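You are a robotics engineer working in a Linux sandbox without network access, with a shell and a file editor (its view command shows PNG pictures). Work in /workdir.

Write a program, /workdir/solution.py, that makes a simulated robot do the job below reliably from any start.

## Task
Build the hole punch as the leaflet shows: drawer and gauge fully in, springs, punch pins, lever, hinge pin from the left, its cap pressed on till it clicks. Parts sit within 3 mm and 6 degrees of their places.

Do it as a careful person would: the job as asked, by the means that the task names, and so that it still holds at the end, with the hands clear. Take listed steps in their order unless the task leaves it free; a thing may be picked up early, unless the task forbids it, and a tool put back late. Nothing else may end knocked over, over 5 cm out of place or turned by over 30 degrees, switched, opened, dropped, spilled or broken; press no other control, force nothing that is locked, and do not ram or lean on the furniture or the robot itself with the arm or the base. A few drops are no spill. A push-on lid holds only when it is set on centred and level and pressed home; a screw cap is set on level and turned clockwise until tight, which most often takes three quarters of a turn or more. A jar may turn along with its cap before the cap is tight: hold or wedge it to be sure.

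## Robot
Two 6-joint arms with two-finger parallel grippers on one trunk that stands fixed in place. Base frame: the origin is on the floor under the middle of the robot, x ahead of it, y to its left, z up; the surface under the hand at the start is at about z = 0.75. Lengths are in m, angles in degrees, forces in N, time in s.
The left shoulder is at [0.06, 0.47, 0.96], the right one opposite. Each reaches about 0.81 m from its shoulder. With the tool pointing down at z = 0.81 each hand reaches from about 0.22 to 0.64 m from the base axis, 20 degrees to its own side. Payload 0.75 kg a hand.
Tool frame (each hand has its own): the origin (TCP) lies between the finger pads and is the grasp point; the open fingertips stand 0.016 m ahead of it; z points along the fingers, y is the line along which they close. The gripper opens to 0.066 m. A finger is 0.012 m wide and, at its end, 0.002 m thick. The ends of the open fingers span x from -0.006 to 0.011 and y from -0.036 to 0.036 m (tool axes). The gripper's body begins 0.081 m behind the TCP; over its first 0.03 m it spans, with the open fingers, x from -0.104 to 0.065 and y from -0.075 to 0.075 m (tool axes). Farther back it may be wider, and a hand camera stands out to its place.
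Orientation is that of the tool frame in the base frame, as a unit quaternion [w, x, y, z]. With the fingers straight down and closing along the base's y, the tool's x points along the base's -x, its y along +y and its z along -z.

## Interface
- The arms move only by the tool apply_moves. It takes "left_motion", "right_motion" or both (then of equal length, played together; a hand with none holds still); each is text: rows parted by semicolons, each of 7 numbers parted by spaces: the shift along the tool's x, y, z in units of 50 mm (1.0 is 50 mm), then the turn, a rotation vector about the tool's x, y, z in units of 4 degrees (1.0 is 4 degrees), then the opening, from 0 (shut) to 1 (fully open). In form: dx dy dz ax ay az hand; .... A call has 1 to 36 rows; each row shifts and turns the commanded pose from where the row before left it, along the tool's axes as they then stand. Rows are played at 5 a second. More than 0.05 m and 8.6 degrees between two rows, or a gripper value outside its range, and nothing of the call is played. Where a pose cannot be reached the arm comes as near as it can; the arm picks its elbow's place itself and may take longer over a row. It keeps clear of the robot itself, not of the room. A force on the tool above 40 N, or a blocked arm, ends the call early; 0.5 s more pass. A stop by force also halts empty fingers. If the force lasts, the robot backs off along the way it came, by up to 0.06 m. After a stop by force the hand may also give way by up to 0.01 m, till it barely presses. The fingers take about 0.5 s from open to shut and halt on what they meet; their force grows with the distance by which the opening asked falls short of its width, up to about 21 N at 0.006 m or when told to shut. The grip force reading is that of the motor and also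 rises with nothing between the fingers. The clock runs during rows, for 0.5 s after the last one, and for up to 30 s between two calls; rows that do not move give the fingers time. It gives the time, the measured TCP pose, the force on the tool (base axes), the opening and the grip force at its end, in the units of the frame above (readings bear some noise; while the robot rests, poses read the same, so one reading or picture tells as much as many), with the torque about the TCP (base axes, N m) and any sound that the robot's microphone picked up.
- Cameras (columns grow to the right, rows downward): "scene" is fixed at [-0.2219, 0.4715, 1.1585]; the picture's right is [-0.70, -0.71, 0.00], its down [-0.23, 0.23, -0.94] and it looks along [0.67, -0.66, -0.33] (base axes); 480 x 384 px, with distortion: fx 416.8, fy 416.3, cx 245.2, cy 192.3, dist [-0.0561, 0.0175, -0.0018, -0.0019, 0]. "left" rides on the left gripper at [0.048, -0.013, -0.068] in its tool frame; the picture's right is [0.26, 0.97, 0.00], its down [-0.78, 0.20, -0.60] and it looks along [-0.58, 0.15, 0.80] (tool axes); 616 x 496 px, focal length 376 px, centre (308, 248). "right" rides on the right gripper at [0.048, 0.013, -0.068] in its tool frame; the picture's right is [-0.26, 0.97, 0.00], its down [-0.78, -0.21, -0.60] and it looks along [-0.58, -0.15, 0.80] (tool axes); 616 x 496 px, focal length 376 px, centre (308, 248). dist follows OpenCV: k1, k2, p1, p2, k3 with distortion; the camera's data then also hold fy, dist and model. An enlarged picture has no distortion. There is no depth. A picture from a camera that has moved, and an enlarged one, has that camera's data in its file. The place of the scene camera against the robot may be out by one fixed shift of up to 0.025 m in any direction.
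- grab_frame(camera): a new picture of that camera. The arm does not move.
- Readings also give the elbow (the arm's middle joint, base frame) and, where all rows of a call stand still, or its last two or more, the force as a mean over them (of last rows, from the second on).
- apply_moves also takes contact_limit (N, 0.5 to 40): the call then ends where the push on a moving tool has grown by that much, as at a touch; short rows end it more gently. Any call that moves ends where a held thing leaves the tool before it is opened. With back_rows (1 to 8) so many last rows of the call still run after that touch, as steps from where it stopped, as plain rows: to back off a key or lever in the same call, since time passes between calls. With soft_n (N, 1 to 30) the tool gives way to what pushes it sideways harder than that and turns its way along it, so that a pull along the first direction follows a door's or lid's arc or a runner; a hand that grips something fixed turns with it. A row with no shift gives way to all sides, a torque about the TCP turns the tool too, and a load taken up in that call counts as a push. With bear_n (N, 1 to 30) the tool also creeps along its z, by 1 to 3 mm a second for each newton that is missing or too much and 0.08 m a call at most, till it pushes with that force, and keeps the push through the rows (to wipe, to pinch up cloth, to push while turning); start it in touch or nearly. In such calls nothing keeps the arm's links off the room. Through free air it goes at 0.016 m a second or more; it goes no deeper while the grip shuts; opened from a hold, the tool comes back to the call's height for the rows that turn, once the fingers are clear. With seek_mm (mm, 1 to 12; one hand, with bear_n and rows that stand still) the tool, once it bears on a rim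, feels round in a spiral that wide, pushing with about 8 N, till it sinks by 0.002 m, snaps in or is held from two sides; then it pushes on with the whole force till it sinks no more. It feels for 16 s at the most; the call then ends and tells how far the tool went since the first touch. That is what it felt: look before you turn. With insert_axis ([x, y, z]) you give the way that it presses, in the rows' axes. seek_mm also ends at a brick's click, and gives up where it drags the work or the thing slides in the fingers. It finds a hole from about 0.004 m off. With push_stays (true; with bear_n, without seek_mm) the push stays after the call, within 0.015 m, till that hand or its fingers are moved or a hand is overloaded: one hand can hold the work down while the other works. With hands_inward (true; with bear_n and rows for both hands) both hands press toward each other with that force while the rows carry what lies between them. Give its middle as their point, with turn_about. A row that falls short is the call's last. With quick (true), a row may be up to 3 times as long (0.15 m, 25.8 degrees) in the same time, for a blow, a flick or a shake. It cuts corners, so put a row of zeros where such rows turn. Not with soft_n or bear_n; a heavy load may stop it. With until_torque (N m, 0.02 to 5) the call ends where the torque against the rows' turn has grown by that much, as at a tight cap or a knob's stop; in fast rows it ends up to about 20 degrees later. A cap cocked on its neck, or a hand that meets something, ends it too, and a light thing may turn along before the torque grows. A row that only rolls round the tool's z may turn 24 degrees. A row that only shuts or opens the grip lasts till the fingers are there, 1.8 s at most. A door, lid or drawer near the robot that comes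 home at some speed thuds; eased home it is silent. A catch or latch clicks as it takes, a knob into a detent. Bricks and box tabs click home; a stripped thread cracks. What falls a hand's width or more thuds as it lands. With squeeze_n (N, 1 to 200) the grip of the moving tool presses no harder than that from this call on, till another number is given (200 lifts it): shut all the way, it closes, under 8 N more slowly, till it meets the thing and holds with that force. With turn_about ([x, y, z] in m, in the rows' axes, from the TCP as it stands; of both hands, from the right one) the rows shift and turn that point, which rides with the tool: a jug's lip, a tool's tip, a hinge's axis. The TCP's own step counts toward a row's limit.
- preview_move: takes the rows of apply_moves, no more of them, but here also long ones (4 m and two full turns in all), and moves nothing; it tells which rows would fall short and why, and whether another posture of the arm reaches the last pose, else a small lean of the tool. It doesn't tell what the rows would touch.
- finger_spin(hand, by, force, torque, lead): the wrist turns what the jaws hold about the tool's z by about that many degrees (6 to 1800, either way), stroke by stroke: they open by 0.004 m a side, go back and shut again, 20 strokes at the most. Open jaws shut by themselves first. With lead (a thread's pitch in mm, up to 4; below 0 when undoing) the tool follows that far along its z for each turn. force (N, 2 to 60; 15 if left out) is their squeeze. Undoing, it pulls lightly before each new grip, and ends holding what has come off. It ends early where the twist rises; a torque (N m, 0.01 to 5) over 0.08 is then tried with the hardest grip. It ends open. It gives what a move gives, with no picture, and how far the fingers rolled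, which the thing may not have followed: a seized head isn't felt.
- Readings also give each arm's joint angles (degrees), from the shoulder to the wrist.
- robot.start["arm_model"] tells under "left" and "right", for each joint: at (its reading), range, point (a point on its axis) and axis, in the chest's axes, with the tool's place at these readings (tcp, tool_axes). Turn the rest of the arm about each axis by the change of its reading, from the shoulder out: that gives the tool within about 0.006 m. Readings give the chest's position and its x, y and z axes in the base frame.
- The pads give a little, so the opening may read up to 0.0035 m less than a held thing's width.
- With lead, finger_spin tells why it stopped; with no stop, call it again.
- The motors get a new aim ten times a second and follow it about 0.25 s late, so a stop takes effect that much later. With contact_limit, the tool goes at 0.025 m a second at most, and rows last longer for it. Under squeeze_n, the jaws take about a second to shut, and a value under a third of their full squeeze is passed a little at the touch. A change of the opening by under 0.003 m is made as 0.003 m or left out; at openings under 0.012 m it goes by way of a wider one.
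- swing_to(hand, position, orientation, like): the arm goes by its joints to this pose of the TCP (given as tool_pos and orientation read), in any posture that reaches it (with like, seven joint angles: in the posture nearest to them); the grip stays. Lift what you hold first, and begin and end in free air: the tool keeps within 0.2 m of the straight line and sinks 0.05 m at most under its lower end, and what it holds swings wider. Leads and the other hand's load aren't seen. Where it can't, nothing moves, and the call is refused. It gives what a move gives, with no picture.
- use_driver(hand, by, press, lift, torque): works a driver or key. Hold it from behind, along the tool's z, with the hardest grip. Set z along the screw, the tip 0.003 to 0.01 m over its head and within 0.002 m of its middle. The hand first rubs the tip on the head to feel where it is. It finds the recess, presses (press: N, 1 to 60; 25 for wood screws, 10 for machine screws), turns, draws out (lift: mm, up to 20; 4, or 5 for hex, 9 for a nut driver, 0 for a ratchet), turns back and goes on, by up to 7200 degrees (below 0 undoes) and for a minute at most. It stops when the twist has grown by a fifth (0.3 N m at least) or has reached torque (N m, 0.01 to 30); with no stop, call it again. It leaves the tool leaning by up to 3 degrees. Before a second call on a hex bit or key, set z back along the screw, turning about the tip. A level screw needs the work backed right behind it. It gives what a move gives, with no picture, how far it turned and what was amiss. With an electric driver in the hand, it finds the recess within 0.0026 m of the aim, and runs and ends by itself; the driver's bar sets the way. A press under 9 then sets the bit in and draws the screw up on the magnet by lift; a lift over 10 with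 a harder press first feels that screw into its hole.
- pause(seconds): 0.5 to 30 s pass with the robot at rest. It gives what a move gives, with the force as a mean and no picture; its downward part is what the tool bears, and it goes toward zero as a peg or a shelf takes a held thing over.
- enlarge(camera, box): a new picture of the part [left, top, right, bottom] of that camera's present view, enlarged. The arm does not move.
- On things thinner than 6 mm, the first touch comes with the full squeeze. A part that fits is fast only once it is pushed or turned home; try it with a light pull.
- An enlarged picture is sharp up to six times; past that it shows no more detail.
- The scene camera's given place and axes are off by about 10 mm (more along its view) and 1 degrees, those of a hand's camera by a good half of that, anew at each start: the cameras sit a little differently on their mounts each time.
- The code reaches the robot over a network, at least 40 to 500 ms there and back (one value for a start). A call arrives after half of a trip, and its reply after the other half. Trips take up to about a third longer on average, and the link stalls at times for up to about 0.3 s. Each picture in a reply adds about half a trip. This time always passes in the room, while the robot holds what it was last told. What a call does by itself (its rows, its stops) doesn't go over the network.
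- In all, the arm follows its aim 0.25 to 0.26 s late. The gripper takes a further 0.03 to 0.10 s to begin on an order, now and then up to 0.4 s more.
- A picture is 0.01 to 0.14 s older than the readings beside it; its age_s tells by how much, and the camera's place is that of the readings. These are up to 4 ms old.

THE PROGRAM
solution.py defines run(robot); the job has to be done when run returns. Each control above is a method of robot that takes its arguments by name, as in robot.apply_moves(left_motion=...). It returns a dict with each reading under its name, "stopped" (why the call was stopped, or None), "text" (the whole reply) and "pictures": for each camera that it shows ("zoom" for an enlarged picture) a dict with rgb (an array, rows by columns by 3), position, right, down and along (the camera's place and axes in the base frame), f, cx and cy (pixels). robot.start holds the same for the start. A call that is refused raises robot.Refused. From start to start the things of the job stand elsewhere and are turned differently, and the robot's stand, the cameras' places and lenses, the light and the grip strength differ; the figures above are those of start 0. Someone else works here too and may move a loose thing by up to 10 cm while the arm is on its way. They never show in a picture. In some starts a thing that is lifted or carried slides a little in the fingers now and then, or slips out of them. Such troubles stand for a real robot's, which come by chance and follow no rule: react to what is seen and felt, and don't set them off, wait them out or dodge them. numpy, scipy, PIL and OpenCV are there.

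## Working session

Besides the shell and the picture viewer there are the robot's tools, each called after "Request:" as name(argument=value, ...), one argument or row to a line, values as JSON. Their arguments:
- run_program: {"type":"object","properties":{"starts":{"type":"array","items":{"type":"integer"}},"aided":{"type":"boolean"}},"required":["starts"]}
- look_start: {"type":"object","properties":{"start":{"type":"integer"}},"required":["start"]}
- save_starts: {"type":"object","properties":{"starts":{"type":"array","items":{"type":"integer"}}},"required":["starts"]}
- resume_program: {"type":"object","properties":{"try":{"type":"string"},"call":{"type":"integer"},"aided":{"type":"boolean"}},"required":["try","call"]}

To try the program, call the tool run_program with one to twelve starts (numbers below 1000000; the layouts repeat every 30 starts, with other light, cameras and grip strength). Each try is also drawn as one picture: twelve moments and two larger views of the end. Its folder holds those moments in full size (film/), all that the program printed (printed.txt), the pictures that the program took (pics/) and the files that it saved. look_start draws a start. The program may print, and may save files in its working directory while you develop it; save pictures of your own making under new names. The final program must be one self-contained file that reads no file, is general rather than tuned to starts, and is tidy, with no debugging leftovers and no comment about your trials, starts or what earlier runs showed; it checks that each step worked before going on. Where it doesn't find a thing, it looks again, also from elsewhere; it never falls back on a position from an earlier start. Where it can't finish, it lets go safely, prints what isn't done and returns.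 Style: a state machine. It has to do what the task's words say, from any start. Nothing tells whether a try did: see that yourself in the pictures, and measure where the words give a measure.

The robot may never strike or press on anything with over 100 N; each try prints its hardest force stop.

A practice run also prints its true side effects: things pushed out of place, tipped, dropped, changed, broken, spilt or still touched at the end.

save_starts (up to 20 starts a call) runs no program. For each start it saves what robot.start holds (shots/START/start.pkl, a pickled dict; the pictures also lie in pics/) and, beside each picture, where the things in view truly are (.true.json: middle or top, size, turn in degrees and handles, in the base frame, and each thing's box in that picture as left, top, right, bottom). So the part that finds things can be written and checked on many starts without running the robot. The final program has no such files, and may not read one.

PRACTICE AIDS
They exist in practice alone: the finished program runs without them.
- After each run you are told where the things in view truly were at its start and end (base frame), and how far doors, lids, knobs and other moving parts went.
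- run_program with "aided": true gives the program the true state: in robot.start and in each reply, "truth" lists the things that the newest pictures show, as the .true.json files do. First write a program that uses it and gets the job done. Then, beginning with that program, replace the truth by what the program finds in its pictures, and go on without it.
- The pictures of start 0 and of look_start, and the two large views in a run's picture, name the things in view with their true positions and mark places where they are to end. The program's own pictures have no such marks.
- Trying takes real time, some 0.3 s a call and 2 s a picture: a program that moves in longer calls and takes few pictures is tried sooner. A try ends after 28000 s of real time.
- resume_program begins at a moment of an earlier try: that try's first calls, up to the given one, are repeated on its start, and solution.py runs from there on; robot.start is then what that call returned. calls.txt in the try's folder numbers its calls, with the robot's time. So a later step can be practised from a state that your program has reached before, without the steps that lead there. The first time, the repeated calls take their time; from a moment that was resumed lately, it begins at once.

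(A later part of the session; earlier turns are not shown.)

```bash
cd /workdir; cat src/d_vision.py src/e_kinematics.py
```

```text
# ---------------------------------------------------------------- pictures and fitting

class View:
    """One picture with the camera's pose and the things that may stand in the way."""

    def __init__(self, picture, camera=None):
        self.rgb = picture["rgb"]
        self.f, self.centre = picture["f"], np.array([picture["cx"], picture["cy"]]) - 0.5
        self.size = np.array(self.rgb.shape[1::-1])
        self.camera = camera
        self.screens, self.hands = [], []
        self.smooth = cv2.GaussianBlur(np.sqrt(self.rgb.astype(np.float32) + 12) * 20, (0, 0), 0.8)
        slope = np.linalg.norm(self.smooth[::4, 2::4] - self.smooth[::4, :-2:4], axis=2) / 2
        self.grain = max(0.7, np.median(slope[slope > 0.05]))

    def project(self, points):
        """Pixels of points in the camera's frame."""
        return points[..., :2] / np.maximum(points[..., 2:], 1e-3) * self.f + self.centre

    def pixels(self, points):
        return self.project(apply(inverse(self.camera), points))

    def within(self, pixels, margin=3):
        return ((pixels > margin) & (pixels < self.size - 1 - margin)).all(-1)

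    def on_plane(self, pixels, height):
        """Where the rays through the pixels meet a level plane."""
        rays = np.insert((np.asarray(pixels, float) - self.centre) / self.f, 2, 1, axis=-1) @ self.camera[:3, :3].T
        return self.camera[:3, 3] + rays * (height - self.camera[2, 3]) / np.minimum(rays[..., 2:], -1e-3)

    def sample(self, pixels):
        flat = pixels.reshape(len(pixels), -1, 2).astype(np.float32)
        values = cv2.remap(self.smooth, flat, None, cv2.INTER_LINEAR, borderMode=cv2.BORDER_REPLICATE)
        return values.reshape(pixels.shape[:-1] + (3,))

    def hidden(self, points):
        hidden = np.zeros(len(points), bool)
        for shape, place, swell in self.screens if len(points) else []:
            back = inverse(place)
            hidden |= shape.hides(apply(back, self.camera[:3, 3]), apply(back, points), swell)
        return hidden

    def contrast(self, pixels, normals, reach):
        """Edge strength, in units of the grain, along the normals at each pixel from -reach to reach."""
        across = np.arange(-reach - 1, reach + 2)[None, :, None, None] * normals[:, None, None]
        along = np.array([-1.5, 0, 1.5])[None, None, :, None] * (normals[:, ::-1] * [1, -1])[:, None, None]
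        profile = self.sample(pixels[:, None, None] + across + along).mean(2)
        return np.linalg.norm(profile[:, 2:] - profile[:, :-2], axis=2) / 2 / self.grain


class Edges:
    """The edge samples of a shape that one view shows, and how they move with the shape's pose."""

    def __init__(self, view, shape, place, step=5.0, most=450):
        relative = inverse(view.camera) @ place
        eye = inverse(relative)[:3, 3]
        index, points, probes, outline = shape.edges_facing(eye)
        local = apply(relative, points)
        pixels = view.project(local)
        run = view.project(local + shape.tangent[index] @ relative[:3, :3].T * shape.spacing) - pixels
        length = np.linalg.norm(run, axis=1) * view.within(pixels) * (local[:, 2] > 0.02)
        step = max(step, length.sum() / (2.5 * most))
        keep = np.flatnonzero(shape.rank[index] < length / step)
        keep = keep[~shape.hides(eye, probes[keep])]
        keep = keep[~view.hidden(apply(place, probes[keep]))]
        if len(keep) > most:
            keep = keep[np.linspace(0, len(keep) - 1, most).astype(int)]
        self.view, self.count = view, len(keep)
        self.index, self.points, self.pixels, self.outline = index[keep], points[keep], pixels[keep], outline[keep]
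        self.normals = unit(run[keep])[:, ::-1] * [1, -1]
        local = local[keep]
        inward = -(self.normals * local[:, :2]).sum(1) / local[:, 2]
        self.gradient = np.c_[self.normals, inward] * view.f / local[:, 2:] @ relative[:3, :3]
        self.jacobian = np.c_[self.gradient, np.cross(self.points, self.gradient)]

    def peaks(self, reach):
        """Offsets and merits of the picture's edges along each sample's normal."""
        strength = self.view.contrast(self.pixels, self.normals, reach + 1)
        before, here, after = strength[:, :-2], strength[:, 1:-1], strength[:, 2:]
        peak = (here >= before) & (here > after) & (here > 1.6)
        rival = cv2.dilate(strength.astype(np.float32), np.ones((1, 7), np.uint8))[:, 1:-1]
        offsets = np.arange(-reach, reach + 1) + peak * 0.5 * (before - after) / np.minimum(before - 2 * here + after, -1e-6)
        return offsets, peak * (here ** 2 / (here ** 2 + 12)) * (here / (rival + 1e-6))


def nearest_peaks(offsets, merits, expected, width):
    """The best edge near each expected offset, and its merit less the distance."""
    worth = merits * np.exp(-0.5 * ((offsets - expected[:, None]) / width) ** 2)
    best = worth.argmax(1)
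    rows = np.arange(len(best))
    return offsets[rows, best], worth[rows, best]


class Fit:
    """A pose found in pictures: how sure it is, and which share of the expected edges was there."""

    def __init__(self, place, covariance, support=0.0, count=0):
        self.pose, self.covariance, self.support, self.count = place, covariance, support, count


def gather_edges(sights, place, reach, most=450):
    groups = [Edges(view, shape, place, most=most // len(sights) + 40) for view, shape in sights]
    groups = [group for group in groups if group.count]
    if sum(group.count for group in groups) < 6:
        return None
    offsets, merits = (np.vstack(part) for part in zip(*(group.peaks(reach) for group in groups)))
    return np.vstack([group.jacobian for group in groups]), offsets, merits


def best_start(jacobian, offsets, merits, covariance, tries):
    """Lets many poses drawn from the covariance slide onto the edges, and gives the best one's step."""
    reach = offsets.shape[1] // 2
    grid = np.arange(-reach, reach + 1)
    values, vectors = np.linalg.eigh(covariance)
    root = vectors * np.sqrt(np.maximum(values, 1e-18))
    basis = jacobian @ root
    draws = np.random.default_rng(0).normal(size=(tries, 6)) * np.linspace(0, 1.5, tries)[:, None] ** 0.5
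    rows = np.arange(len(basis))
    for width in (reach / 4 + 1, reach / 8 + 1, 1.5, 1.0):
        worth = merits[:, None, :] * np.exp(-0.5 * ((offsets[:, None, :] - grid[None, :, None]) / width) ** 2)
        aim, weight = np.take_along_axis(offsets, worth.argmax(2), 1), worth.max(2)
        for _ in range(3):
            shift = draws @ basis.T
            cell = np.clip(np.round(shift).astype(int) + reach, 0, 2 * reach)
            w = weight[rows, cell] * (np.abs(shift) < reach + 1)
            normal = np.einsum("kn,ni,nj->kij", w, basis, basis, optimize=True) / (4 * width ** 2) + np.eye(6)
            draws = np.linalg.solve(normal, ((w * aim[rows, cell]) @ basis / (4 * width ** 2))[..., None])[..., 0]
    shift = draws @ basis.T
    cell = np.clip(np.round(shift).astype(int) + reach, 0, 2 * reach)
    score = (weight[rows, cell] * (np.abs(shift) < reach + 1)).sum(1) - (draws ** 2).sum(1) * (0.3 + len(rows) / 300)
    return root @ draws[score.argmax()]


def fit_shape(sights, guess, covariance, start=None, scatter=None):
    """Fits a shape's edges to its views, held to the guess by the covariance of its step."""
    place, scatter = guess if start is None else start, covariance if scatter is None else scatter
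    stiffness = np.linalg.inv(covariance)
    found = gather_edges(sights, place, 1, 100)
    if found is None:
        return Fit(guess, covariance)
    wander = np.percentile(np.sqrt(np.einsum("ni,ij,nj->n", found[0], scatter, found[0])), 80)
    if wander > 1:
        found = gather_edges(sights, place, int(np.clip(2.5 * wander, 5, 40)), 200) or found
        place = stepped(place, best_start(*found, scatter, int(np.clip(25 * wander, 40, 200))))
    for width in (2.5, 1.5, 1.0):
        found = gather_edges(sights, place, 6)
        if found is None:
            return Fit(guess, covariance)
        jacobian, offsets, merits = found
        step, pull = np.zeros(6), difference(guess, place)
        for _ in range(5):
            aim, weight = nearest_peaks(offsets, merits, jacobian @ step, width)
            weighted = jacobian * (weight / (3 * width ** 2))[:, None]
            normal = weighted.T @ jacobian + stiffness
            step = np.linalg.solve(normal, weighted.T @ aim - stiffness @ pull)
        place = stepped(place, step)
    support = nearest_peaks(offsets, merits, jacobian @ step, 1.3)[1].mean()
    return Fit(place, np.linalg.inv(normal), support, len(jacobian))


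class Evidence:
    """For each pixel and edge direction, how much it speaks for a new thing's edge being there."""
    BINS = 8

    def __init__(self, view, known, slack):
        dx, dy = (cv2.Sobel(view.smooth, cv2.CV_32F, i, 1 - i, scale=1 / 8) for i in (1, 0))
        xx, yy, xy = (dx * dx).sum(2), (dy * dy).sum(2), (dx * dy).sum(2)
        angle = 0.5 * np.arctan2(2 * xy, xx - yy)
        strength = np.sqrt((xx + yy + np.hypot(xx - yy, 2 * xy)) / 2) / np.float32(view.grain)
        grid = np.dstack(np.meshgrid(*(np.arange(n, dtype=np.float32) for n in view.size)))
        across = np.dstack([np.cos(angle), np.sin(angle)])
        for side in (-1, 1):
            strength_beside = cv2.remap(strength, grid + side * across, None, cv2.INTER_LINEAR)
            angle[strength < strength_beside] = np.nan
        merit = (strength > 1.6) * strength ** 2 / (strength ** 2 + 12)
        blind = np.zeros((self.BINS,) + merit.shape, np.uint8)
        for shape, place in known:
            edges = Edges(view, shape, place, 2.0, 4000)
            column, row = np.round(edges.pixels).astype(int).T
            for shift in (-0.5, 0.5):
                blind[self.bin_of(edges.normals, shift), row, column] = 1
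        covered = self.cover(view)
        disc = cv2.getStructuringElement(cv2.MORPH_ELLIPSE, (2 * slack + 1,) * 2)
        self.view, self.maps = view, np.zeros(blind.shape, np.float32)
        for k in range(self.BINS):
            unknown = ~(cv2.dilate(blind[k], np.ones((5, 5), np.uint8)) | covered).astype(bool)
            mine = (merit * unknown * (np.cos(2 * (angle - k * np.pi / self.BINS)) > 0.8)).astype(np.float32)
            near = cv2.GaussianBlur(cv2.dilate(mine, disc), (0, 0), 0.3 + slack / 3)
            self.maps[k] = (near - np.maximum(0.25, cv2.blur(near, (41, 41)))) * unknown
        self.maps[:, [0, -1]] = self.maps[:, :, [0, -1]] = 0

    @staticmethod
    def cover(view):
        covered = np.zeros(view.size[::-1], np.uint8)
        for shape, place, _ in view.hands:
            for corners in shape.pieces:
                local = apply(inverse(view.camera) @ place, corners)
                if (local[:, 2] > 0.005).sum() > 2:
                    pixels = np.clip(view.project(local[local[:, 2] > 0.005]), -9999, 9999).astype(np.int32)
                    cv2.fillConvexPoly(covered, cv2.convexHull(pixels), 1)
        return cv2.dilate(covered, np.ones((9, 9), np.uint8))

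    def bin_of(self, normals, shift=0.0):
        return np.round(np.arctan2(normals[:, 1], normals[:, 0]) / np.pi * self.BINS + shift).astype(int) % self.BINS

    def scores(self, shape, place, shifts):
        """The mean evidence along the shape's edges, for the pose shifted in many ways."""
        view = self.view
        relative = inverse(view.camera) @ place
        if not view.within(view.project(apply(relative, shape.middle)), -60):
            return np.zeros(len(shifts))
        points, tangents = shape.sketch(inverse(relative)[:3, 3])
        local = apply(relative, points)
        run = view.project(local + tangents @ relative[:3, :3].T * MM) - view.project(local)
        spots = local.astype(np.float32).T[:, None] + (shifts @ view.camera[:3, :3]).astype(np.float32).T[:, :, None]
        scale = np.float32(view.f) / np.maximum(spots[2], 0.01)
        column, row = (np.clip(spots[k] * scale + np.float32(view.centre[k] + 0.5), 0, view.size[k] - 1).astype(np.int32) for k in (0, 1))
        return self.maps.ravel()[(self.bin_of(run[:, ::-1] * [1, -1]) * view.size[1] + row) * view.size[0] + column].mean(1)


def search(evidences, shape, rests, yaws, region, step, count=6):
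    """The best poses of a shape that rests within a region of the board, given as spans of x and y."""
    cells = np.arange(-7, 8) * step
    shifts = np.array([(x, y, 0) for x in cells for y in cells])
    tiles = itertools.product(*(np.arange(low + 7 * step, high + 7 * step, 15 * step) for low, high in region))
    found = []
    for tile, rest, yaw in itertools.product(list(tiles), rests, yaws):
        place = pose([*tile, 0], turn(Z * yaw * DEG)) @ rest
        scores = sum(evidence.scores(shape, place, shifts) for evidence in evidences)
        found.append((scores.max(), moved(place, shifts[scores.argmax()])))
    best = []
    for score, place in sorted(found, key=lambda entry: -entry[0])[:400]:
        ends = apply(place, shape.corners)
        if len(best) < count and all(np.abs(ends - apply(other, shape.corners)).max() > 4 * step for _, other in best):
            best.append((score, place))
    return best


def fit_fingers(sights, guess, covariance):
    """Searches for the fingers in views of several openings, all round where they are expected."""
    cells = np.arange(-14, 15) * MM
    shifts = np.array(list(itertools.product(cells, cells, cells * 2))) @ sights[0][0].camera[:3, :3].T
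    scores = sum(Evidence(view, [], 3).scores(shape, guess, shifts) for view, shape in sights)
    fits = []
    for _ in range(8):
        shift = shifts[scores.argmax()]
        scores[np.linalg.norm(shifts - shift, axis=1) < 3.5 * MM] = -np.inf
        fits.append(fit_shape(sights, guess, covariance, moved(guess, shift), spread(1.0, 0.7)))
    return max(fits, key=lambda fit: fit.support)


# ---------------------------------------------------------------- kinematics of one arm

UPPER_ARM, FOREARM, WRIST_TO_TCP = 0.30585, 0.3, 0.1997
ELBOW_KINK = 11.27 * DEG
JOINT_LOW = np.array([-170, -100, 24, -170, 10, -171]) * DEG
JOINT_HIGH = np.array([170, 67, 174, 170, 121, 171]) * DEG


def turns(axis, angles):
    """Rotation matrices about a coordinate axis for an array of angles."""
    k = skew(axis)
    return np.eye(3) + np.sin(angles)[..., None, None] * k + (1 - np.cos(angles))[..., None, None] * (k @ k)


def chain(joints):
    """Elbow, wrist and tool pose, from the shoulder, for any array of joint angles."""
    q = np.moveaxis(np.asarray(joints), -1, 0)
    swivel = turns(Z, q[0])
    elbow = (swivel @ turns(Y, q[1] + ELBOW_KINK))[..., 2] * UPPER_ARM
    forearm = swivel @ turns(Y, q[1] + q[2])
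    wrist = elbow + forearm[..., 2] * FOREARM
    tool = np.zeros(q.shape[1:] + (4, 4))
    tool[..., :3, :3] = forearm @ turns(Z, q[3]) @ turns(Y, q[4]) @ turns(Z, q[5])
    tool[..., :3, 3] = wrist + tool[..., :3, 2] * WRIST_TO_TCP
    tool[..., 3, 3] = 1
    return elbow, wrist, tool


def forward(joints):
    return chain(joints)[2]


def backward(tool):
    """Joint angles, elbow up, for any array of tool poses from the shoulder."""
    wrist = tool[..., :3, 3] - tool[..., :3, 2] * WRIST_TO_TCP
    swivel = np.arctan2(wrist[..., 1], wrist[..., 0])
    span = np.linalg.norm(wrist, axis=-1)
    bend = np.arccos(np.clip((span ** 2 - UPPER_ARM ** 2 - FOREARM ** 2) / (2 * UPPER_ARM * FOREARM), -1, 1))
    upper = np.arccos(wrist[..., 2] / span) - np.arctan2(FOREARM * np.sin(bend), UPPER_ARM + FOREARM * np.cos(bend))
    hand = np.swapaxes(turns(Z, swivel) @ turns(Y, upper + bend), -1, -2) @ tool[..., :3, :3]
    return np.stack([swivel, upper - ELBOW_KINK, bend + ELBOW_KINK, np.arctan2(hand[..., 1, 2], hand[..., 0, 2]),
                     np.arccos(np.clip(hand[..., 2, 2], -1, 1)), np.arctan2(hand[..., 2, 1], -hand[..., 2, 0])], -1)


def joint_twists(joints):
    """How each joint moves the tool, as columns of steps along the tool's axes."""
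    nudged = forward(joints + np.vstack([np.zeros(6), np.eye(6) * 1e-6]))
    return np.array([difference(nudged[0], tool) for tool in nudged[1:]]).T / 1e-6


def joint_margin(joints):
    """Degrees left to the nearest joint limit."""
    return np.minimum(joints - JOINT_LOW, JOINT_HIGH - joints).min(-1) / DEG


def sag_and_friction(joints):
    """How far each joint's aim has to lead to bear the arm's weight, and to overcome its friction."""
    elbow, wrist, tool = chain(joints)
    upper, fore, hand = ((p[..., 0] * np.cos(joints[..., 0]) + p[..., 1] * np.sin(joints[..., 0]))
                         for p in (elbow, wrist, tool[..., :3, 3]))
    on_shoulder = 7.75 * upper + 8.25 * fore + 4.5 * hand
    on_elbow = on_shoulder - 20.5 * upper
    sag, friction = np.zeros(joints.shape), np.zeros(joints.shape) + [0.29, 0.15, 0.38, 0.15, 0.15, 0.27]
    sag[..., 1], sag[..., 2], sag[..., 4] = -0.13 - 0.133 * on_shoulder, -0.146 * on_elbow, -0.06
    friction[..., 1] += 0.079 * on_shoulder
    return sag * DEG, friction * DEG
```

```bash
cd /workdir; cat src/f_belief.py src/g_arm.py src/h_scene.py
```

```text
# ---------------------------------------------------------------- what is known about all poses

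class Belief:
    """A Kalman filter over a tree of poses. The root is the parts board, its origin under the punch."""

    def __init__(self):
        self.local, self.parent, self.slot = {}, {}, {}
        self.offsets, self.readings = {}, {}
        self.covariance = np.zeros((0, 0))

    def put(self, name, parent, local, covariance):
        """Enters a pose, or starts it afresh."""
        if name not in self.slot:
            self.slot[name] = slice(len(self.covariance), len(self.covariance) + 6)
            self.covariance = np.pad(self.covariance, (0, 6))
        self.local[name], self.parent[name] = local, parent
        slot = self.slot[name]
        self.covariance[slot], self.covariance[:, slot] = 0, 0
        self.covariance[slot, slot] = covariance

    def put_arm(self, hand, shoulder, joints, mount):
        self.put(f"{hand} shoulder", "stand", shoulder, spread(4, 0.7))
        self.put(f"{hand} joints", f"{hand} shoulder", forward(joints), np.diag((np.array([2, 2, 2, 4, 4, 4]) * DEG) ** 2))
        self.put(hand, f"{hand} joints", np.eye(4), PLAY)
        self.put(f"{hand} camera", hand, mount, spread([4, 4, 8], 0.7))
        self.offsets[f"{hand} joints"], self.readings[f"{hand} joints"] = np.zeros(6), joints

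    def read_joints(self, hand, joints):
        """Follows an arm. What the readings miss fades and grows anew as the joints travel."""
        name, slot = f"{hand} joints", self.slot[hand]
        kept = np.exp(-np.linalg.norm(joints - self.readings[name]) / PLAY_SPAN)
        self.readings[name], self.local[name] = joints, forward(joints + self.offsets[name])
        self.local[hand] = between(np.eye(4), self.local[hand], kept)
        self.covariance[slot] *= kept
        self.covariance[:, slot] *= kept
        self.loosen(hand, PLAY * (1 - kept ** 2))

    def loosen(self, name, covariance):
        self.covariance[self.slot[name], self.slot[name]] += covariance

    def world(self, name):
        return np.eye(4) if name is None else self.world(self.parent[name]) @ self.local[name]

    def joints_for(self, hand, tool):
        """The joint readings at which the tool truly has this pose; takes arrays of poses too."""
        return backward(inverse(self.world(f"{hand} shoulder")) @ tool @ inverse(self.local[hand])) - self.offsets[f"{hand} joints"]

    def tool_at(self, hand, joints):
        return self.world(f"{hand} shoulder") @ forward(joints + self.offsets[f"{hand} joints"]) @ self.local[hand]

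    def _sway(self, name, seen_from):
        """How a pose moves, along its own axes and against another one, with each unknown."""
        sway, back = np.zeros((6, len(self.covariance))), inverse(self.world(name))
        for link, sign in ((name, 1), (seen_from, -1)):
            while link is not None:
                twists = joint_twists(self.readings[link] + self.offsets[link]) if link in self.offsets else np.eye(6)
                sway[:, self.slot[link]] += sign * lever_of(back @ self.world(link)) @ twists
                link = self.parent[link]
        return sway

    def doubt(self, name, seen_from=None):
        sway = self._sway(name, seen_from)
        return sway @ self.covariance @ sway.T

    def correct(self, name, seen_from, place, covariance, prior):
        """Takes in a pose and its covariance that were found, against another pose, from that prior."""
        sway, weight = self._sway(name, seen_from), np.linalg.inv(prior)
        gain = self.covariance @ sway.T @ weight
        relative = inverse(self.world(seen_from)) @ place
        slack = (np.eye(6) - sway @ gain) @ difference(self.world(name), place)
        for share in (0, 1, 1):
            step = gain @ (difference(self.world(name), self.world(seen_from) @ relative) - share * slack)
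            for link, slot in self.slot.items():
                if link in self.offsets:
                    self.offsets[link] = self.offsets[link] + step[slot]
                    self.local[link] = forward(self.readings[link] + self.offsets[link])
                else:
                    self.local[link] = stepped(self.local[link], step[slot])
        self.covariance -= gain @ (prior - covariance) @ gain.T
        self.covariance = (self.covariance + self.covariance.T) / 2

    def assume(self, name, seen_from, place, covariance):
        """Takes in what follows from a touch: the pose is there, within that covariance."""
        prior = self.doubt(name, seen_from) + spread(0.01, 0.01)
        trust = prior @ np.linalg.inv(prior + covariance)
        now = self.world(name)
        self.correct(name, seen_from, stepped(now, trust @ difference(now, place)), prior - trust @ prior, prior)

    def attach(self, name, parent):
        """From now on the pose rides with another one."""
        change, slot = np.eye(len(self.covariance)), self.slot[name]
        change[slot] = self._sway(name, parent)
        self.local[name], self.parent[name] = inverse(self.world(parent)) @ self.world(name), parent
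        self.covariance = change @ self.covariance @ change.T


PLAY, PLAY_SPAN = spread(0.9, 0.25), 30 * DEG


# ---------------------------------------------------------------- moving the arms

FULL_GAP = 0.066
STIFFNESS = np.array([43, 265, 227, 10.4, 37, 10.4])
CREEP_SHARE = np.array([0.2, 0.19, 0.44, 0.3, 0.5, 0.15])


def pose_from(position, quaternion):
    return pose(position, Rotation.from_quat(np.roll(quaternion, -1)).as_matrix())


def camera_pose(picture):
    return pose(picture["position"], Rotation.from_matrix(np.c_[picture["right"], picture["down"], picture["along"]]).as_matrix())


class Arm:
    """One arm's readings, and the aim that its rows have built up."""

    def __init__(self, start, hand):
        self.hand = hand
        self.shoulder = pose(np.add(start["chest position"], start["arm_model"][hand]["point"][1]))
        self.read(start)
        self.aim, self.opening = self.joints, self.gap
        self.bias, self.drag = np.zeros(6), np.ones(6)
        self.mount = inverse(self.shoulder @ forward(self.joints)) @ camera_pose(start["pictures"][hand])

    def read(self, reply):
        tool = pose_from(reply[f"{self.hand}_tool_pos"], reply[f"{self.hand}_orientation"])
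        self.joints = backward(inverse(self.shoulder) @ tool)
        self.gap, self.force = reply[f"{self.hand}_finger_gap"], np.array(reply[f"{self.hand}_force"])

    def lead(self, joints):
        sag, friction = sag_and_friction(joints)
        return sag + self.bias, friction * self.drag

    def resting_aim(self, joints=None):
        joints = self.joints if joints is None else joints
        return joints + self.lead(joints)[0]

    def sliding_aims(self, path):
        """Aims that carry the joints along a path against weight and friction."""
        padded = np.vstack([self.joints, self.joints, path, path[-1]])
        way = np.tanh((padded[3:] - padded[:-3]) / (0.04 * DEG))
        sag, friction = self.lead(path)
        aims = path + sag + friction * way
        return np.vstack([aims, aims[-1], aims[-1], aims[-1]]), way[-1]

    def learn(self, target, way):
        """Adapts the lead to where a free move has ended."""
        short = np.clip(target - self.joints, -0.4 * DEG, 0.4 * DEG) * (np.abs(way) > 0.9)
        self.bias += 0.06 * short
        self.drag = np.clip(self.drag + 0.06 * short * way / self.lead(target)[1], 0.5, 1.8)

    def rows(self, aims, openings):
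        rows = []
        for aim, opening in zip(aims, openings):
            step = difference(forward(self.aim), forward(aim))
            numbers = np.r_[step[:3] / 0.05, step[3:] / (4 * DEG), np.clip(opening / FULL_GAP, 0, 1)]
            rows.append(" ".join(f"{number:.6f}" for number in numbers))
            self.aim, self.opening = aim, opening
        return ";".join(rows)


def timed(path, pace):
    """Spreads a path of joint angles over rows, easing in and out; pace is a share of the top speed."""
    tools = forward(path)
    steps = np.array([size_of(difference(a, b)) for a, b in zip(tools, tools[1:])])
    cost = np.maximum((steps / [42, 7]).max(1), np.abs(np.diff(path, axis=0)).max(1) / (9 * DEG)) / pace
    clock = np.r_[0, np.cumsum(cost + 1e-9)]
    count = int(np.ceil(clock[-1])) + 2
    speed = np.minimum(1, np.minimum(np.arange(count) + 1, count - np.arange(count)) / 3 + 0.17)
    times = np.cumsum(speed) / speed.sum() * clock[-1]
    return np.array([np.interp(times, clock, column) for column in path.T]).T


class Mover:
    """Sends rows to the robot and keeps the belief in step with the readings."""

    def __init__(self, robot, belief):
        self.robot, self.belief = robot, belief
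        self.arms = {hand: Arm(robot.start, hand) for hand in HANDS}
        self.heard = ""

    def take(self, reply):
        for hand, arm in self.arms.items():
            arm.read(reply)
            self.belief.read_joints(hand, arm.joints)
        self.heard += reply["text"]
        return reply

    def anchor(self, hand):
        """Sets the robot's aim outright to where the arm stands, so that the rows count from a known pose."""
        arm = self.arms[hand]
        arm.aim = arm.resting_aim()
        aim = arm.shoulder @ forward(arm.aim)
        try:
            self.take(self.robot.swing_to(hand=hand, position=aim[:3, 3].tolist(),
                                          orientation=np.roll(Rotation.from_matrix(aim[:3, :3]).as_quat(), 1).tolist()))
        except self.robot.Refused:
            pass

    def play(self, aims, openings=None):
        """Plays aims for one or both hands. Gives the reason if the robot stopped short."""
        count = max(len(a) for a in aims.values())
        for first in range(0, count, 36):
            index = np.arange(first, min(count, first + 36))
            motion = {}
            for hand, mine in aims.items():
                opening = np.atleast_1d((openings or {}).get(hand, self.arms[hand].opening))
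                motion[f"{hand}_motion"] = self.arms[hand].rows(np.take(mine, index, 0, mode="clip"), np.take(opening, index, mode="clip"))
            reply = self.take(self.robot.apply_moves(**motion))
            reason = reply["stopped"] or next((key for key in reply if "out of reach" in key), None)
            if reason:
                for hand in aims:
                    self.anchor(hand)
                return reason
        return None

    def follow(self, hand, path, pace=1.0, opening=None, free=True):
        """Moves along a path of joint angles and comes to rest at its end."""
        arm = self.arms[hand]
        path = timed(np.vstack([arm.joints, path]), pace)
        aims, way = arm.sliding_aims(path)
        reason = self.play({hand: np.vstack([aims, arm.resting_aim(path[-1])])}, None if opening is None else {hand: opening})
        if free and not reason:
            arm.learn(path[-1], way)
        return reason

    def line_to(self, hand, tool, start=None):
        """Joint angles along the straight way to a pose of the tool."""
        start = self.belief.world(hand) if start is None else start
        step = difference(start, tool)
        count = int(max(size_of(step)) / 10) + 1
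        return self.belief.joints_for(hand, np.array([stepped(start, step * (k + 1) / count) for k in range(count)]))

    def glide(self, hand, tool, pace=0.3, opening=None, free=True):
        return self.follow(hand, self.line_to(hand, tool), pace, opening, free)

    def creep(self, hand, tool, point):
        """A small correction under the joints' friction, which lets them give slowly and without a jerk."""
        arm = self.arms[hand]
        at_point = lever_of(pose(-point)) / np.r_[[0.3 * MM] * 3, [0.3 * DEG] * 3][:, None]
        twists = at_point @ joint_twists(arm.joints)
        sag, friction = arm.lead(arm.joints)
        most = friction * CREEP_SHARE
        effort = np.diag((np.array([0.4, 0.4, 0.4, 0.8, 0.8, 0.5]) / most) ** 2)
        step = np.linalg.solve(twists.T @ twists + effort, twists.T @ at_point @ difference(self.belief.world(hand), tool))
        push = step / most / max(1, np.abs(step / most).max() / 0.9)
        return self.play({hand: [arm.joints + sag + push * friction] * 30 + [arm.joints + sag + push * most]})

    def settle(self, hand, tool, within=0.5, point=Grip.PINCH, tries=6):
        """Brings a point of the tool to its place within so many millimetres, as far as the readings tell."""
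        for _ in range(tries):
            shift, angle = size_of(difference(self.belief.world(hand) @ pose(point), tool @ pose(point)))
            if shift < within and angle < 0.4 + within / 3:
                return True
            if (self.glide(hand, tool) if shift > 1.7 or angle > 0.7 else self.creep(hand, tool, point)):
                return False
        return False

    def set_opening(self, hand, opening, rows=1):
        """Opens or shuts the fingers, over several rows for a gentle touch."""
        arm = self.arms[hand]
        openings = np.linspace(min(arm.opening, arm.gap + 0.006), opening, rows + 1)[1:]
        return self.play({hand: [arm.aim] * (rows + 4)}, {hand: openings})


# ---------------------------------------------------------------- the things on the board, and looking at them

def other(hand):
    return HANDS[hand == "left"]


def lying_doubt(place, shift_mm, yaw_deg, lift_mm=0.3, tip_deg=0.4):
    """Covariance of the pose of a thing that rests on something level."""
    return spread([shift_mm, shift_mm, lift_mm], [tip_deg, tip_deg, yaw_deg], pose(rotation=place[:3, :3].T))


class Scene:
    """The things whose places are known, the room they take, and the pictures that keep them up to date."""
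    MODEL_ERROR = spread(0.12, 0.12)

    def __init__(self, robot):
        self.robot, self.belief = robot, Belief()
        self.mover = Mover(robot, self.belief)
        self.arms = self.mover.arms
        self.shapes = {None: BOARD}
        stand = inverse(pose([0.37, -0.04, 0.762]))
        self.belief.put("stand", None, stand, spread([70, 100, 6], [0.3, 0.3, 4], inverse(stand)))
        for hand, arm in self.arms.items():
            self.belief.put_arm(hand, arm.shoulder, arm.joints, arm.mount)

    def enter(self, name, shape, place, covariance):
        self.shapes[name] = shape
        self.belief.put(name, None, place, covariance)

    def forget(self, name):
        self.shapes.pop(name, None)

    def held_by(self, hand):
        return next((name for name in self.shapes if name and self.belief.parent[name] == hand), None)

    def hand_shape(self, hand, gap=None):
        return make_fingers(round((self.arms[hand].gap if gap is None else gap) / MM), True)

    def corners(self, name):
        return apply(self.belief.world(name), self.shapes[name].corners)

    def things(self, but=()):
        return [(shape, self.belief.world(name)) for name, shape in self.shapes.items() if name not in but]

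    def picture(self, hand, points=None, margin=0.012):
        """A picture from a hand's camera; enlarged on the points, if there are any."""
        camera, arm = f"{hand} camera", self.arms[hand]
        if points is None:
            picture = self.robot.grab_frame(camera=hand)["pictures"][hand]
        else:
            picture = self.robot.enlarge(camera=hand, box=self._box(hand, points, margin))["pictures"]["zoom"]
        arm.joints = backward(inverse(arm.shoulder) @ camera_pose(picture) @ inverse(arm.mount))
        self.belief.read_joints(hand, arm.joints)
        view = View(picture, self.belief.world(camera))
        view.hand, view.wide = hand, points is None
        return view

    def _box(self, hand, points, margin):
        lens = self.robot.start["pictures"][hand]
        local = apply(inverse(self.belief.world(f"{hand} camera")), np.atleast_2d(points))
        pixels = local[:, :2] / local[:, 2:] * lens["f"] + [lens["cx"], lens["cy"]]
        full = np.array(lens["rgb"].shape[1::-1])
        need = np.ptp(pixels, axis=0) + 2 * margin * lens["f"] / local[:, 2].min()
        size = full * np.clip((need / full).max(), 1 / 5, 0.98)
        corner = np.clip((pixels.min(0) + pixels.max(0) - size) / 2, 0, full - size)
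        return [int(round(number)) for number in np.r_[corner, corner + size]]

    def stage(self, view):
        """Gives a new view the present poses of its camera and of the hands."""
        hand, world = view.hand, self.belief.world
        view.camera = world(f"{hand} camera")
        gap = self.arms[hand].gap + 0.002 * (self.held_by(hand) is not None)
        view.hands = [(make_fingers(round(gap / MM, 1)), world(hand), 0.7 * MM), (self.hand_shape(other(hand)), world(other(hand)), 1.5 * MM)]

    def screen(self, view, but):
        view.screens = view.hands + [(shape, place, 0.0) for shape, place in self.things(but)]

    def _surprise(self, view, name):
        """Which pose may be much farther off than thought, and how."""
        if name is None:
            return view.hand, spread(4, 1.2)
        if self.belief.parent[name] in HANDS:
            return name, spread([3, 0.4, 3], [1.5, 8, 1.5], inverse(self.belief.local[name]) @ pose(Grip.PINCH))
        return name, lying_doubt(self.belief.world(name), 5, 5, *((0.05, 0.05) if name == "base" else (1.5, 4)))

    def measure(self, view, name):
        """Fits a thing in a new view and, if enough of its edges are there, takes that into the belief."""
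        belief, camera = self.belief, f"{view.hand} camera"
        self.stage(view)
        self.screen(view, [name])
        sights, guess = [(view, self.shapes[name])], belief.world(name)
        prior = belief.doubt(name, camera) + self.MODEL_ERROR
        fit = fit_shape(sights, guess, prior)
        if fit.support < 0.8 and fit.count > 25 and (name or view.wide):
            link, looser = self._surprise(view, name)
            belief.loosen(link, looser)
            wide_prior = belief.doubt(name, camera) + self.MODEL_ERROR
            rival = fit_shape(sights, guess, wide_prior)
            if rival.support > max(fit.support + 0.09, 0.5) and rival.count > 0.7 * fit.count:
                fit, prior = rival, wide_prior
            else:
                belief.loosen(link, -looser)
        fit.taken = fit.support > 0.4 and fit.count > 15
        if fit.taken:
            belief.correct(name, camera, fit.pose, fit.covariance, prior)
            self.stage(view)
        return fit

    def look(self, hand, names=(), points=None, margin=0.012):
        """Takes a picture and measures the board, the punch's base and the named things in it."""
        view = self.picture(hand, points, margin)
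        view.fits = {name: self.measure(view, name) for name in dict.fromkeys((None, "base", *names)) if name in self.shapes}
        return view

    def find_board(self, hand):
        """Searches a picture for the board with the base on it."""
        view, camera = self.picture(hand), f"{hand} camera"
        self.stage(view)
        view.screens = view.hands
        shape = Shape().add(BOARD).add(BASE).finish(1.0)
        core = Shape().box((-75, 75), (-85, 85), (0, 0.6)).add(BASE).finish(1.0)
        prior = self.belief.doubt(None, camera) + self.MODEL_ERROR
        region = [(-span, span) for span in np.minimum(2.5 * np.sqrt(np.diag(prior)[:2]), 0.2)]
        starts = search([Evidence(view, [], 4)], core, [np.eye(4)], np.arange(-15, 16, 5), region, 4 * MM, 5)
        fits = [fit_shape([(view, core)], np.eye(4), prior, start, spread(6, 3)) for _, start in starts]
        fit = max(fits, key=lambda fit: fit.support * min(fit.count, 300))
        fit = fit_shape([(view, shape)], np.eye(4), prior, fit.pose, fit.covariance * 9)
        if fit.support < 0.35 or fit.count < 100:
            return False
        self.belief.correct(None, camera, fit.pose, fit.covariance, prior)
        if "base" not in self.shapes:
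            self.enter("base", BASE, np.eye(4), lying_doubt(np.eye(4), 1.5, 1.0, 0.1, 0.05))
        return True

    def find_fingers(self, hand):
        """Finds how the camera sits on its hand, from the fingers at several openings."""
        sights = []
        for opening in (0.02, 0.04, FULL_GAP):
            self.mover.set_opening(hand, opening)
            sights.append((self.picture(hand), make_fingers(round(self.arms[hand].gap / MM, 1))))
        camera = f"{hand} camera"
        for view, _ in sights:
            view.camera = self.belief.world(camera)
        guess, prior = self.belief.world(hand), self.belief.doubt(hand, camera) + spread(0.1, 0.1)
        fit = fit_fingers(sights, guess, prior)
        if fit.support > 0.5:
            self.belief.correct(hand, camera, fit.pose, fit.covariance, prior)
        return fit.support > 0.5

    def clearance(self, hand, tool, gap=None, load=None, but=(), within=0.03):
        """Least distance of a hand, and of a load given as shape and pose in the tool, from everything else."""
        bodies = [(self.hand_shape(hand, gap), tool)] + ([(load[0], tool @ load[1])] if load else [])
        things = self.things((*but, self.held_by(hand) or "")) + [(LEAFLET, np.eye(4)), (TABLE, np.eye(4))]
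        gaps = [shape.gap_to(body, inverse(place) @ where, within) for shape, place in things for body, where in bodies]
        return min(gaps)

    def arm_clearance(self, hand, joints, other_joints=None):
        """Least distance from the other arm, were this one to stand at these joint angles."""
        other_joints = self.arms[other(hand)].joints if other_joints is None else other_joints
        limbs = []
        for name, angles in ((hand, joints), (other(hand), other_joints)):
            elbow, wrist, tool = chain(angles)
            limbs.append(apply(self.arms[name].shoulder, np.vstack([np.linspace(elbow, wrist, 7), apply(tool, [[0, 0, -0.15]])])))
        links = np.linalg.norm(limbs[0][:, None] - limbs[1], axis=2).min() - 0.11
        relative = inverse(self.belief.tool_at(hand, joints)) @ self.belief.tool_at(other(hand), other_joints)
        return min(links, self.hand_shape(hand).gap_to(self.hand_shape(other(hand)), relative, 0.05))
```

```bash
cd /workdir; cat src/i_routes.py src/j_finder.py src/k_plans.py
```

```text
# ---------------------------------------------------------------- ways through the room

DOWN = np.diag([-1.0, 1.0, -1.0])


class Trouble(Exception):
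    """A step did not go as planned."""


def facing(yaw, lean):
    """The tool's axes when it points down, leaning by some degrees, with its camera looking toward the yaw."""
    return turn(Z * yaw * DEG) @ turn(Y * -lean * DEG) @ DOWN


class Router:
    """Finds viewpoints and free ways, and goes along them."""

    def __init__(self, scene):
        self.scene, self.belief, self.mover = scene, scene.belief, scene.mover

    def load(self, hand):
        name = self.scene.held_by(hand)
        return name and (self.scene.shapes[name], self.belief.local[name])

    def reachable(self, hand, tool, margin=4):
        return joint_margin(self.belief.joints_for(hand, tool)) > margin

    def way_to(self, hand, goal, margin, gap=None):
        """The lowest way that goes up, across and down and keeps the margin; None if there is none."""
        start, load = self.belief.world(hand), self.load(hand)
        floor = max(start[2, 3], goal[2, 3])
        for rise in (0, 0.02, 0.045, 0.075, 0.11, 0.15):
            tops = [moved(end, Z * max(0, min(start[2, 3], goal[2, 3]) + rise - end[2, 3], floor - end[2, 3] if rise else 0))
                    for end in (start, goal)]
            first, last = (self.belief.joints_for(hand, top) for top in tops)
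            across = np.linspace(first, last, int(np.abs(last - first).max() / (2.5 * DEG)) + 2)
            path = np.vstack([self.mover.line_to(hand, tops[0]), across, self.mover.line_to(hand, goal, tops[1])])
            if joint_margin(path[1:]).min() > min(0, joint_margin(path[0])) and self._free(hand, path, across, margin, gap, load):
                return path
        return None

    def _free(self, hand, path, across, margin, gap, load):
        def room(joints):
            return self.scene.clearance(hand, self.belief.tool_at(hand, joints), gap, load, within=margin + MM)

        ends = min(room(path[0]), room(path[-1]), margin) - MM
        arm_ends = min(self.scene.arm_clearance(hand, path[0]), self.scene.arm_clearance(hand, path[-1]), 0.035) - 3 * MM
        return (all(room(joints) > margin for joints in across[1:-1]) and all(room(joints) > ends for joints in path[::2])
                and all(self.scene.arm_clearance(hand, joints) > arm_ends for joints in path[::2]))

    def travel(self, hand, goal, opening=None):
        """Takes the tool to a pose in free air; the other arm makes way if it has to."""
        gap = max(self.scene.arms[hand].gap, opening or 0)
        for margin, make_way in ((0.015, False), (0.015, True), (0.006, False)):
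            if make_way and not self.scene.held_by(other(hand)):
                self.park(other(hand))
            path = self.way_to(hand, goal, margin, gap)
            if path is not None:
                reason = self.mover.follow(hand, path, 0.5 if self.scene.held_by(hand) else 0.9, opening)
                if reason:
                    raise Trouble(f"the {hand} hand was stopped on its way: {reason}")
                return
        raise Trouble(f"there is no free way for the {hand} hand")

    def park(self, hand):
        """Takes an arm to its own side, high over the table."""
        side = 1 if hand == "left" else -1
        goal = self.belief.world("stand") @ pose([0.32, side * 0.40, 1.02], facing(-side * 15, 0))
        if size_of(difference(self.belief.world(hand), goal))[0] > 30:
            path = self.way_to(hand, goal, 0.015)
            self.mover.follow(hand, self.way_to(hand, goal, 0.0) if path is None else path, 0.9)

    def viewpoints(self, hand, target, sight, distances, spots=((0, -0.2),), leans=range(-30, 31, 10)):
        """Reachable tool poses whose camera sees the target, best first; sight is the wished line of view."""
        mount = self.belief.local[f"{hand} camera"]
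        axes = np.array([facing(yaw, lean) for yaw in range(-180, 180, 15) for lean in leans])
        tools, costs = [], []
        for (rank, distance), (place, spot) in itertools.product(enumerate(distances), enumerate(spots)):
            ray = mount[:3, :3] @ unit([*spot, 1])
            tool = np.tile(np.eye(4), (len(axes), 1, 1))
            tool[:, :3, :3], tool[:, :3, 3] = axes, target - axes @ (mount[:3, 3] + ray * distance)
            tools.append(tool)
            costs.append(np.arccos(np.clip(axes @ ray @ unit(sight), -1, 1)) / DEG + 4 * rank + place)
        tools, costs = np.concatenate(tools), np.concatenate(costs)
        joints = self.belief.joints_for(hand, tools)
        costs += np.abs(joints - self.scene.arms[hand].joints).sum(1) / DEG / 25 + np.abs(joints[:, 3]) / DEG / 10
        return [(tools[k], joints[k]) for k in np.argsort(costs) if joint_margin(joints[k]) > 8]

    def view_from_above(self, hand, target, sight=-Z, distances=(0.26, 0.3, 0.34)):
        """Takes a camera over a point; False if it cannot get there."""
        for tool, joints in self.viewpoints(hand, target, sight, distances)[:60]:
            if tool[2, 3] > 0.125 and self.scene.clearance(hand, tool, FULL_GAP) > 0.025:
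                if self.scene.arm_clearance(hand, joints) < 0.045:
                    self.park(other(hand))
                self.travel(hand, tool, FULL_GAP)
                return True
        return False

    def watch(self, hand, points, sight, partner_poses):
        """Takes a camera to where it sees the points while the other hand works; False if there is no such place."""
        scene, partner = self.scene, other(hand)
        screens = scene.things() + [(scene.hand_shape(partner), self.belief.world(partner))]
        partner_joints = [self.belief.joints_for(partner, tool) for tool in partner_poses]
        spots = ((0, -0.25), (0, -0.5), (-0.45, -0.45), (0.45, -0.45))
        options = self.viewpoints(hand, points.mean(0), sight, (0.17, 0.21, 0.26, 0.32), spots, range(-20, 51, 10))
        for tool, joints in options[:400]:
            eye = (tool @ self.belief.local[f"{hand} camera"])[:3, 3]
            if angle_between(points.mean(0) - eye, sight) > 45 or tool[2, 3] < 0.06:
                continue
            hidden = sum(shape.hides(apply(inverse(place), eye), apply(inverse(place), points)) for shape, place in screens)
            if (np.mean(hidden > 0) < 0.3 and all(scene.arm_clearance(hand, joints, angles) > 0.04 for angles in partner_joints)
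                    and scene.clearance(hand, tool, FULL_GAP) > 0.022):
                path = self.way_to(hand, tool, 0.015, FULL_GAP)
                if path is not None:
                    return not self.mover.follow(hand, path, 0.9, FULL_GAP)
        return False


# ---------------------------------------------------------------- finding the parts

LEFT_SIDE, RIGHT_SIDE = ((-0.17, 0.15), (0.05, 0.42)), ((-0.17, 0.15), (-0.42, -0.02))
EVERYWHERE = ((-0.19, 0.17), (-0.43, 0.43))


def around(point, reach):
    return tuple((c - reach, c + reach) for c in point[:2])


def overhanging(kind):
    """A long part with one end on the table and its middle on the board's edge, or all on the table."""
    poses = [turned_about(kind.rests[0], np.zeros(3), turn(Y * pitch * DEG)) for pitch in (-12, -7, 7, 12, 0)]
    return [moved(place, Z * (-0.012 - apply(place, kind.shape.corners)[:, 2].min())) for place in poses]


def leaning(kind):
    """A pin that has tipped against something."""
    return [turned_about(kind.rests[0], np.zeros(3), turn(Y * tip * DEG)) for tip in (20, 35, 50, 65)]


def haunts(kind, region):
    """Ways of resting and regions in which to search for a part, the likeliest first."""
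    holders = {LEVER: at(98.7, 274.7, 19), HINGE_PIN: at(59.5, -209.6, 12.3, -90), CAP: at(115, -270, 12, 90)}
    if kind in holders:
        yield [moved(holders[kind], -holders[kind][:3, 3] * (X + Y))], around(holders[kind][:3, 3], 0.012), (-4, 0, 4)
    yaws = range(0, 360, 4 if kind.long else 12)
    upright = [rest for rest in kind.rests if kind.axis is not None and abs(rest[2, :3] @ kind.axis) > 0.99]
    lying = [rest for rest in kind.rests if not any(rest is it for it in upright)]
    yield (upright[:1], region, [0]) if kind.rests[0] is (upright or [None])[0] else (lying[:1], region, yaws)
    if kind in (DRAWER, GAUGE):
        (front, back), (right, left) = region
        for strip in (((front, -0.09), (right, left)), ((front, back), (0.315, left)), ((front, back), (right, -0.315))):
            yield overhanging(kind), strip, yaws
    yield lying + (leaning(kind) if kind is PIN else []), region, yaws
    yield upright, region, [0]
    plate = [(max(low, -0.06), min(high, 0.06)) for low, high in region]
    yield [moved(rest, Z * 0.02) for rest in kind.rests[:2]], plate, yaws


class Finder:
    """Surveys the board from above and searches the pictures for parts."""

    def __init__(self, scene, router):
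        self.scene, self.belief, self.router = scene, scene.belief, router

    def calibrate(self, hand):
        """Finds the fingers and the board with one hand's camera, from other places if need be."""
        side = 1 if hand == "left" else -1
        fingers = board = False
        for x, y, distance in ((0, 0, 0.33), (0, 0.07, 0.36), (-0.04, -0.05, 0.36), (0.05, 0.03, 0.3)):
            if self.router.view_from_above(hand, np.array([x, side * y, 0]), (0.2, -side * 0.35, -1), (distance, distance + 0.04)):
                fingers = fingers or self.scene.find_fingers(hand)
                board = fingers and self.scene.find_board(hand)
            if board:
                return
        raise Trouble(f"the {hand} camera does not find the board")

    def _shown(self, hand, cameras, cells):
        """How well each camera pose shows each point, past the open fingers."""
        view = View(self.scene.robot.start["pictures"][hand], self.belief.local[f"{hand} camera"])
        view.hands = [(make_fingers(66), np.eye(4), 0)]
        free = cv2.erode(1 - Evidence.cover(view), np.ones((41, 41), np.uint8), borderValue=0)
        local = np.einsum("kni,kij->knj", cells - cameras[:, None, :3, 3], cameras[:, :3, :3])
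        column, row = np.moveaxis(np.clip(view.project(local), 0, view.size - 1).astype(int), -1, 0)
        return free[row, column] * np.clip((0.5 - np.linalg.norm(local, axis=2)) / 0.2, 0, 1)

    def survey(self, region, most=5, views=()):
        """Takes pictures from above until each spot of the region has been seen about twice."""
        views = list(views)
        cells = np.array(list(itertools.product(*(np.arange(low, high, 0.02) for low, high in region), [0.015])))
        spots = np.array(list(itertools.product(*(np.arange(low - 0.06, high + 0.06, 0.05) for low, high in region), [0.175, 0.21])))
        axes = [facing(yaw, lean) for yaw in range(-180, 180, 30) for lean in (-25, -10, 5)]
        tools = np.array([pose(spot, rotation) for spot in spots[np.abs(spots[:, 1]) < 0.36] for rotation in axes])
        options = {}
        for hand in HANDS if region[1][0] < -0.1 < 0.1 < region[1][1] else [HANDS[int(sum(region[1]) < 0)]]:
            mine = tools[joint_margin(self.belief.joints_for(hand, tools)) > 10]
            options[hand] = mine, self._shown(hand, mine @ self.belief.local[f"{hand} camera"], cells)
        for _ in range(most):
            need = 0.35 ** sum((self._shown(view.hand, view.camera[None], cells)[0] for view in views), np.zeros(len(cells)))
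            if need.mean() < 0.14:
                break
            choices = []
            for hand, (mine, shown) in options.items():
                effort = np.abs(self.belief.joints_for(hand, mine) - self.scene.arms[hand].joints).sum(1)
                worth = shown @ need * (1 - 0.03 * effort)
                choices += [(worth[k], hand, mine[k]) for k in np.argsort(-worth)[:40]]
            for _, hand, tool in sorted(choices, key=lambda choice: -choice[0]):
                if self.scene.clearance(hand, tool, FULL_GAP) > 0.025:
                    self.router.travel(hand, tool, FULL_GAP)
                    views.append(self.scene.look(hand))
                    break
        return views

    def _candidates(self, kind, views, places):
        known = self.scene.things()
        for view in views:
            self.scene.screen(view, [])
        rough, exact = ([Evidence(view, known, slack) for view in views] for slack in (3 if kind.long else 2, 1))
        for rests, region, yaws in places:
            found = []
            for _, start in search(rough, kind.shape, rests, yaws, region, (3 if kind.long else 1.5) * MM):
                level = abs(start[2, :3]).max() > 0.999
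                doubt = lying_doubt(start, 3, 4, *((0.7, 1.5) if level else (3, 6)))
                fit = fit_shape([(view, kind.shape) for view in views], start, doubt)
                centre = apply(fit.pose, kind.centre)
                free = all(shape.distance(apply(inverse(place), [centre]))[0] > 1.5 * MM for shape, place in known[1:])
                fit.score = sum(evidence.scores(kind.shape, fit.pose, np.zeros((1, 3)))[0] for evidence in exact)
                found += [fit] * int(free and fit.support > 0.5)
            yield found

    def find(self, name, kind, views, region):
        """Searches the views for one more part of a kind and enters it under that name."""
        best = None
        for found in self._candidates(kind, views, haunts(kind, region)):
            best = max(found + [best] * (best is not None), key=lambda fit: fit.score, default=None)
            if best is not None and best.score > 0.6:
                break
        if best is None or best.score < 0.3:
            return False
        place = kind.levelled(best.pose)
        level = abs(place[2, :3]).max() > 0.9995
        self.scene.enter(name, kind.shape, place, lying_doubt(place, 2, 2, *((0.4, 0.6) if level else (1.5, 3))))
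        return True

    def find_again(self, name, kind, near=None):
        """Looks for a part round where it was, then over the whole board."""
        self.scene.forget(name)
        views = []
        for region, most in [(around(near, 0.13), 3)] * (near is not None) + [(LEFT_SIDE, 4), (RIGHT_SIDE, 4), (EVERYWHERE, 4)]:
            region = tuple((max(a[0], b[0]), min(a[1], b[1])) for a, b in zip(region, EVERYWHERE))
            views = self.survey(region, most, views)
            if self.find(name, kind, views, region):
                return
        raise Trouble(f"the {name} is nowhere to be seen")


# ---------------------------------------------------------------- choosing hand and grip

HOVER, STAND_OFF = 0.04, 0.012


class Plan:
    """Which hand takes a part, how it holds it, and how the part is spun about its axis at each end."""

    def __init__(self, hand, grip, lean, cost):
        self.hand, self.grip, self.lean, self.cost = hand, grip, lean, cost
        self.hold = grip.tool(lean)
        self.pick_spin = self.place_spin = self.opening = self.release = None


class Planner:
    """Weighs grips for reach and room, at the pick and at the goal."""

    def __init__(self, scene):
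        self.scene, self.belief = scene, scene.belief

    def _options(self, plan, name, kind, poses, gaps, picking, but=()):
        """The cheapest spin, with the widest opening, at which the hand fits at all the part's poses."""
        spins = kind.spins()
        tools = np.array([[place @ spin @ plan.hold for place in poses] for spin in spins])
        joints = self.belief.joints_for(plan.hand, tools)
        margin = joint_margin(joints).min(1)
        costs = 60 / np.maximum(margin, 1) + np.abs(joints[..., 3]).max(1) / DEG / 30
        slant = np.abs(tools[:, 0, 2, 1])
        usable = (margin > 4) & (tools[:, 0, 2, 2] < -0.6) & (slant < (0.2 if picking else 0.05))
        best = None
        for k in sorted(np.flatnonzero(usable), key=lambda k: costs[k] + 30 * slant[k]):
            if best is not None and costs[k] > best[0]:
                break
            for rank, gap in enumerate(gaps):
                room = min(self.scene.clearance(plan.hand, moved(tool, Z * 2 * MM * picking), gap, but=(name, *but), within=0.008)
                           for tool in tools[k])
                if room > 1.5 * MM:
                    cost = costs[k] + 30 * slant[k] + 3 * rank + (0.008 - room) / MM
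                    best = (cost, spins[k], gap) if best is None or cost < best[0] else best
                    break
        return best

    def plans(self, name, kind, source, goals, fitting, hands=HANDS, but=()):
        """All plans that take a part from a pose through the goal poses, the best first."""
        found = []
        for hand, grip in itertools.product(hands, kind.grips):
            for rank, lean in enumerate(grip.leans if grip.for_fitting or not fitting else ()):
                plan = Plan(hand, grip, lean, grip.cost + 2.5 * rank)
                pick = self._options(plan, name, kind, [source, moved(source, Z * HOVER)], grip.width + np.array([0.016, 0.009]), True)
                place = pick and self._options(plan, name, kind, goals, grip.width + np.array([0.008, 0.005]), not fitting, but)
                if place:
                    plan.cost += pick[0] + place[0]
                    (plan.pick_spin, plan.opening), (plan.place_spin, plan.release) = pick[1:], place[1:]
                    found.append(plan)
        return sorted(found, key=lambda plan: plan.cost)

    def to_seat(self, name, seat, source, hands=HANDS):
        base = self.belief.world("base")
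        goals = [base @ seat.short(distance) for distance in (seat.let_go, seat.mouths[0] + STAND_OFF)]
        return self.plans(name, seat.kind, source, goals, True, hands)

    def stopover(self, name, seat, source, hands=HANDS):
        """A free spot on the board from which the part can be taken to its seat, and the plan to get it there."""
        kind, things = seat.kind, self.scene.things([None, name])
        spots = [pose([x, y, 0], turn(Z * yaw * DEG)) @ kind.rests[0] for yaw in range(0, 360, 30)
                 for x in (-0.1, -0.07, -0.03, 0.02) for y in np.arange(-0.24, 0.25, 0.03)]
        choices = []
        for spot in spots:
            corners = apply(spot, kind.shape.corners)
            on_board = corners[:, 0].min() > -0.115 and np.abs(corners[:, 1]).max() < 0.34
            on_mat = ((np.abs(corners[:, 0]) < 0.08) & (np.abs(corners[:, 1]) < 0.09)).any()
            if on_board and not on_mat and self.scene.shapes[None].gap_to(kind.shape, moved(spot, Z * 0.004), 0.004) > 0.002:
                room = min(shape.gap_to(kind.shape, inverse(place) @ spot) for shape, place in things)
                ease = max(joint_margin(self.belief.joints_for(hand, spot @ kind.grips[0].tool(20))) for hand in hands)
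                if room > 0.015 and ease > 6:
                    choices.append((np.linalg.norm(spot[:2, 3] - self.belief.world("stand")[:2, 3]) - room - min(ease, 25) / 500, spot))
        best = None
        for _, spot in sorted(choices, key=lambda choice: choice[0])[:60]:
            first = self.plans(name, kind, source, [spot, moved(spot, Z * HOVER)], False)
            second = first and self.to_seat(name, seat, spot, hands)
            if second and (best is None or first[0].cost + second[0].cost < best[0]):
                best = (first[0].cost + second[0].cost, spot, first[0])
        return best and best[1:]
```

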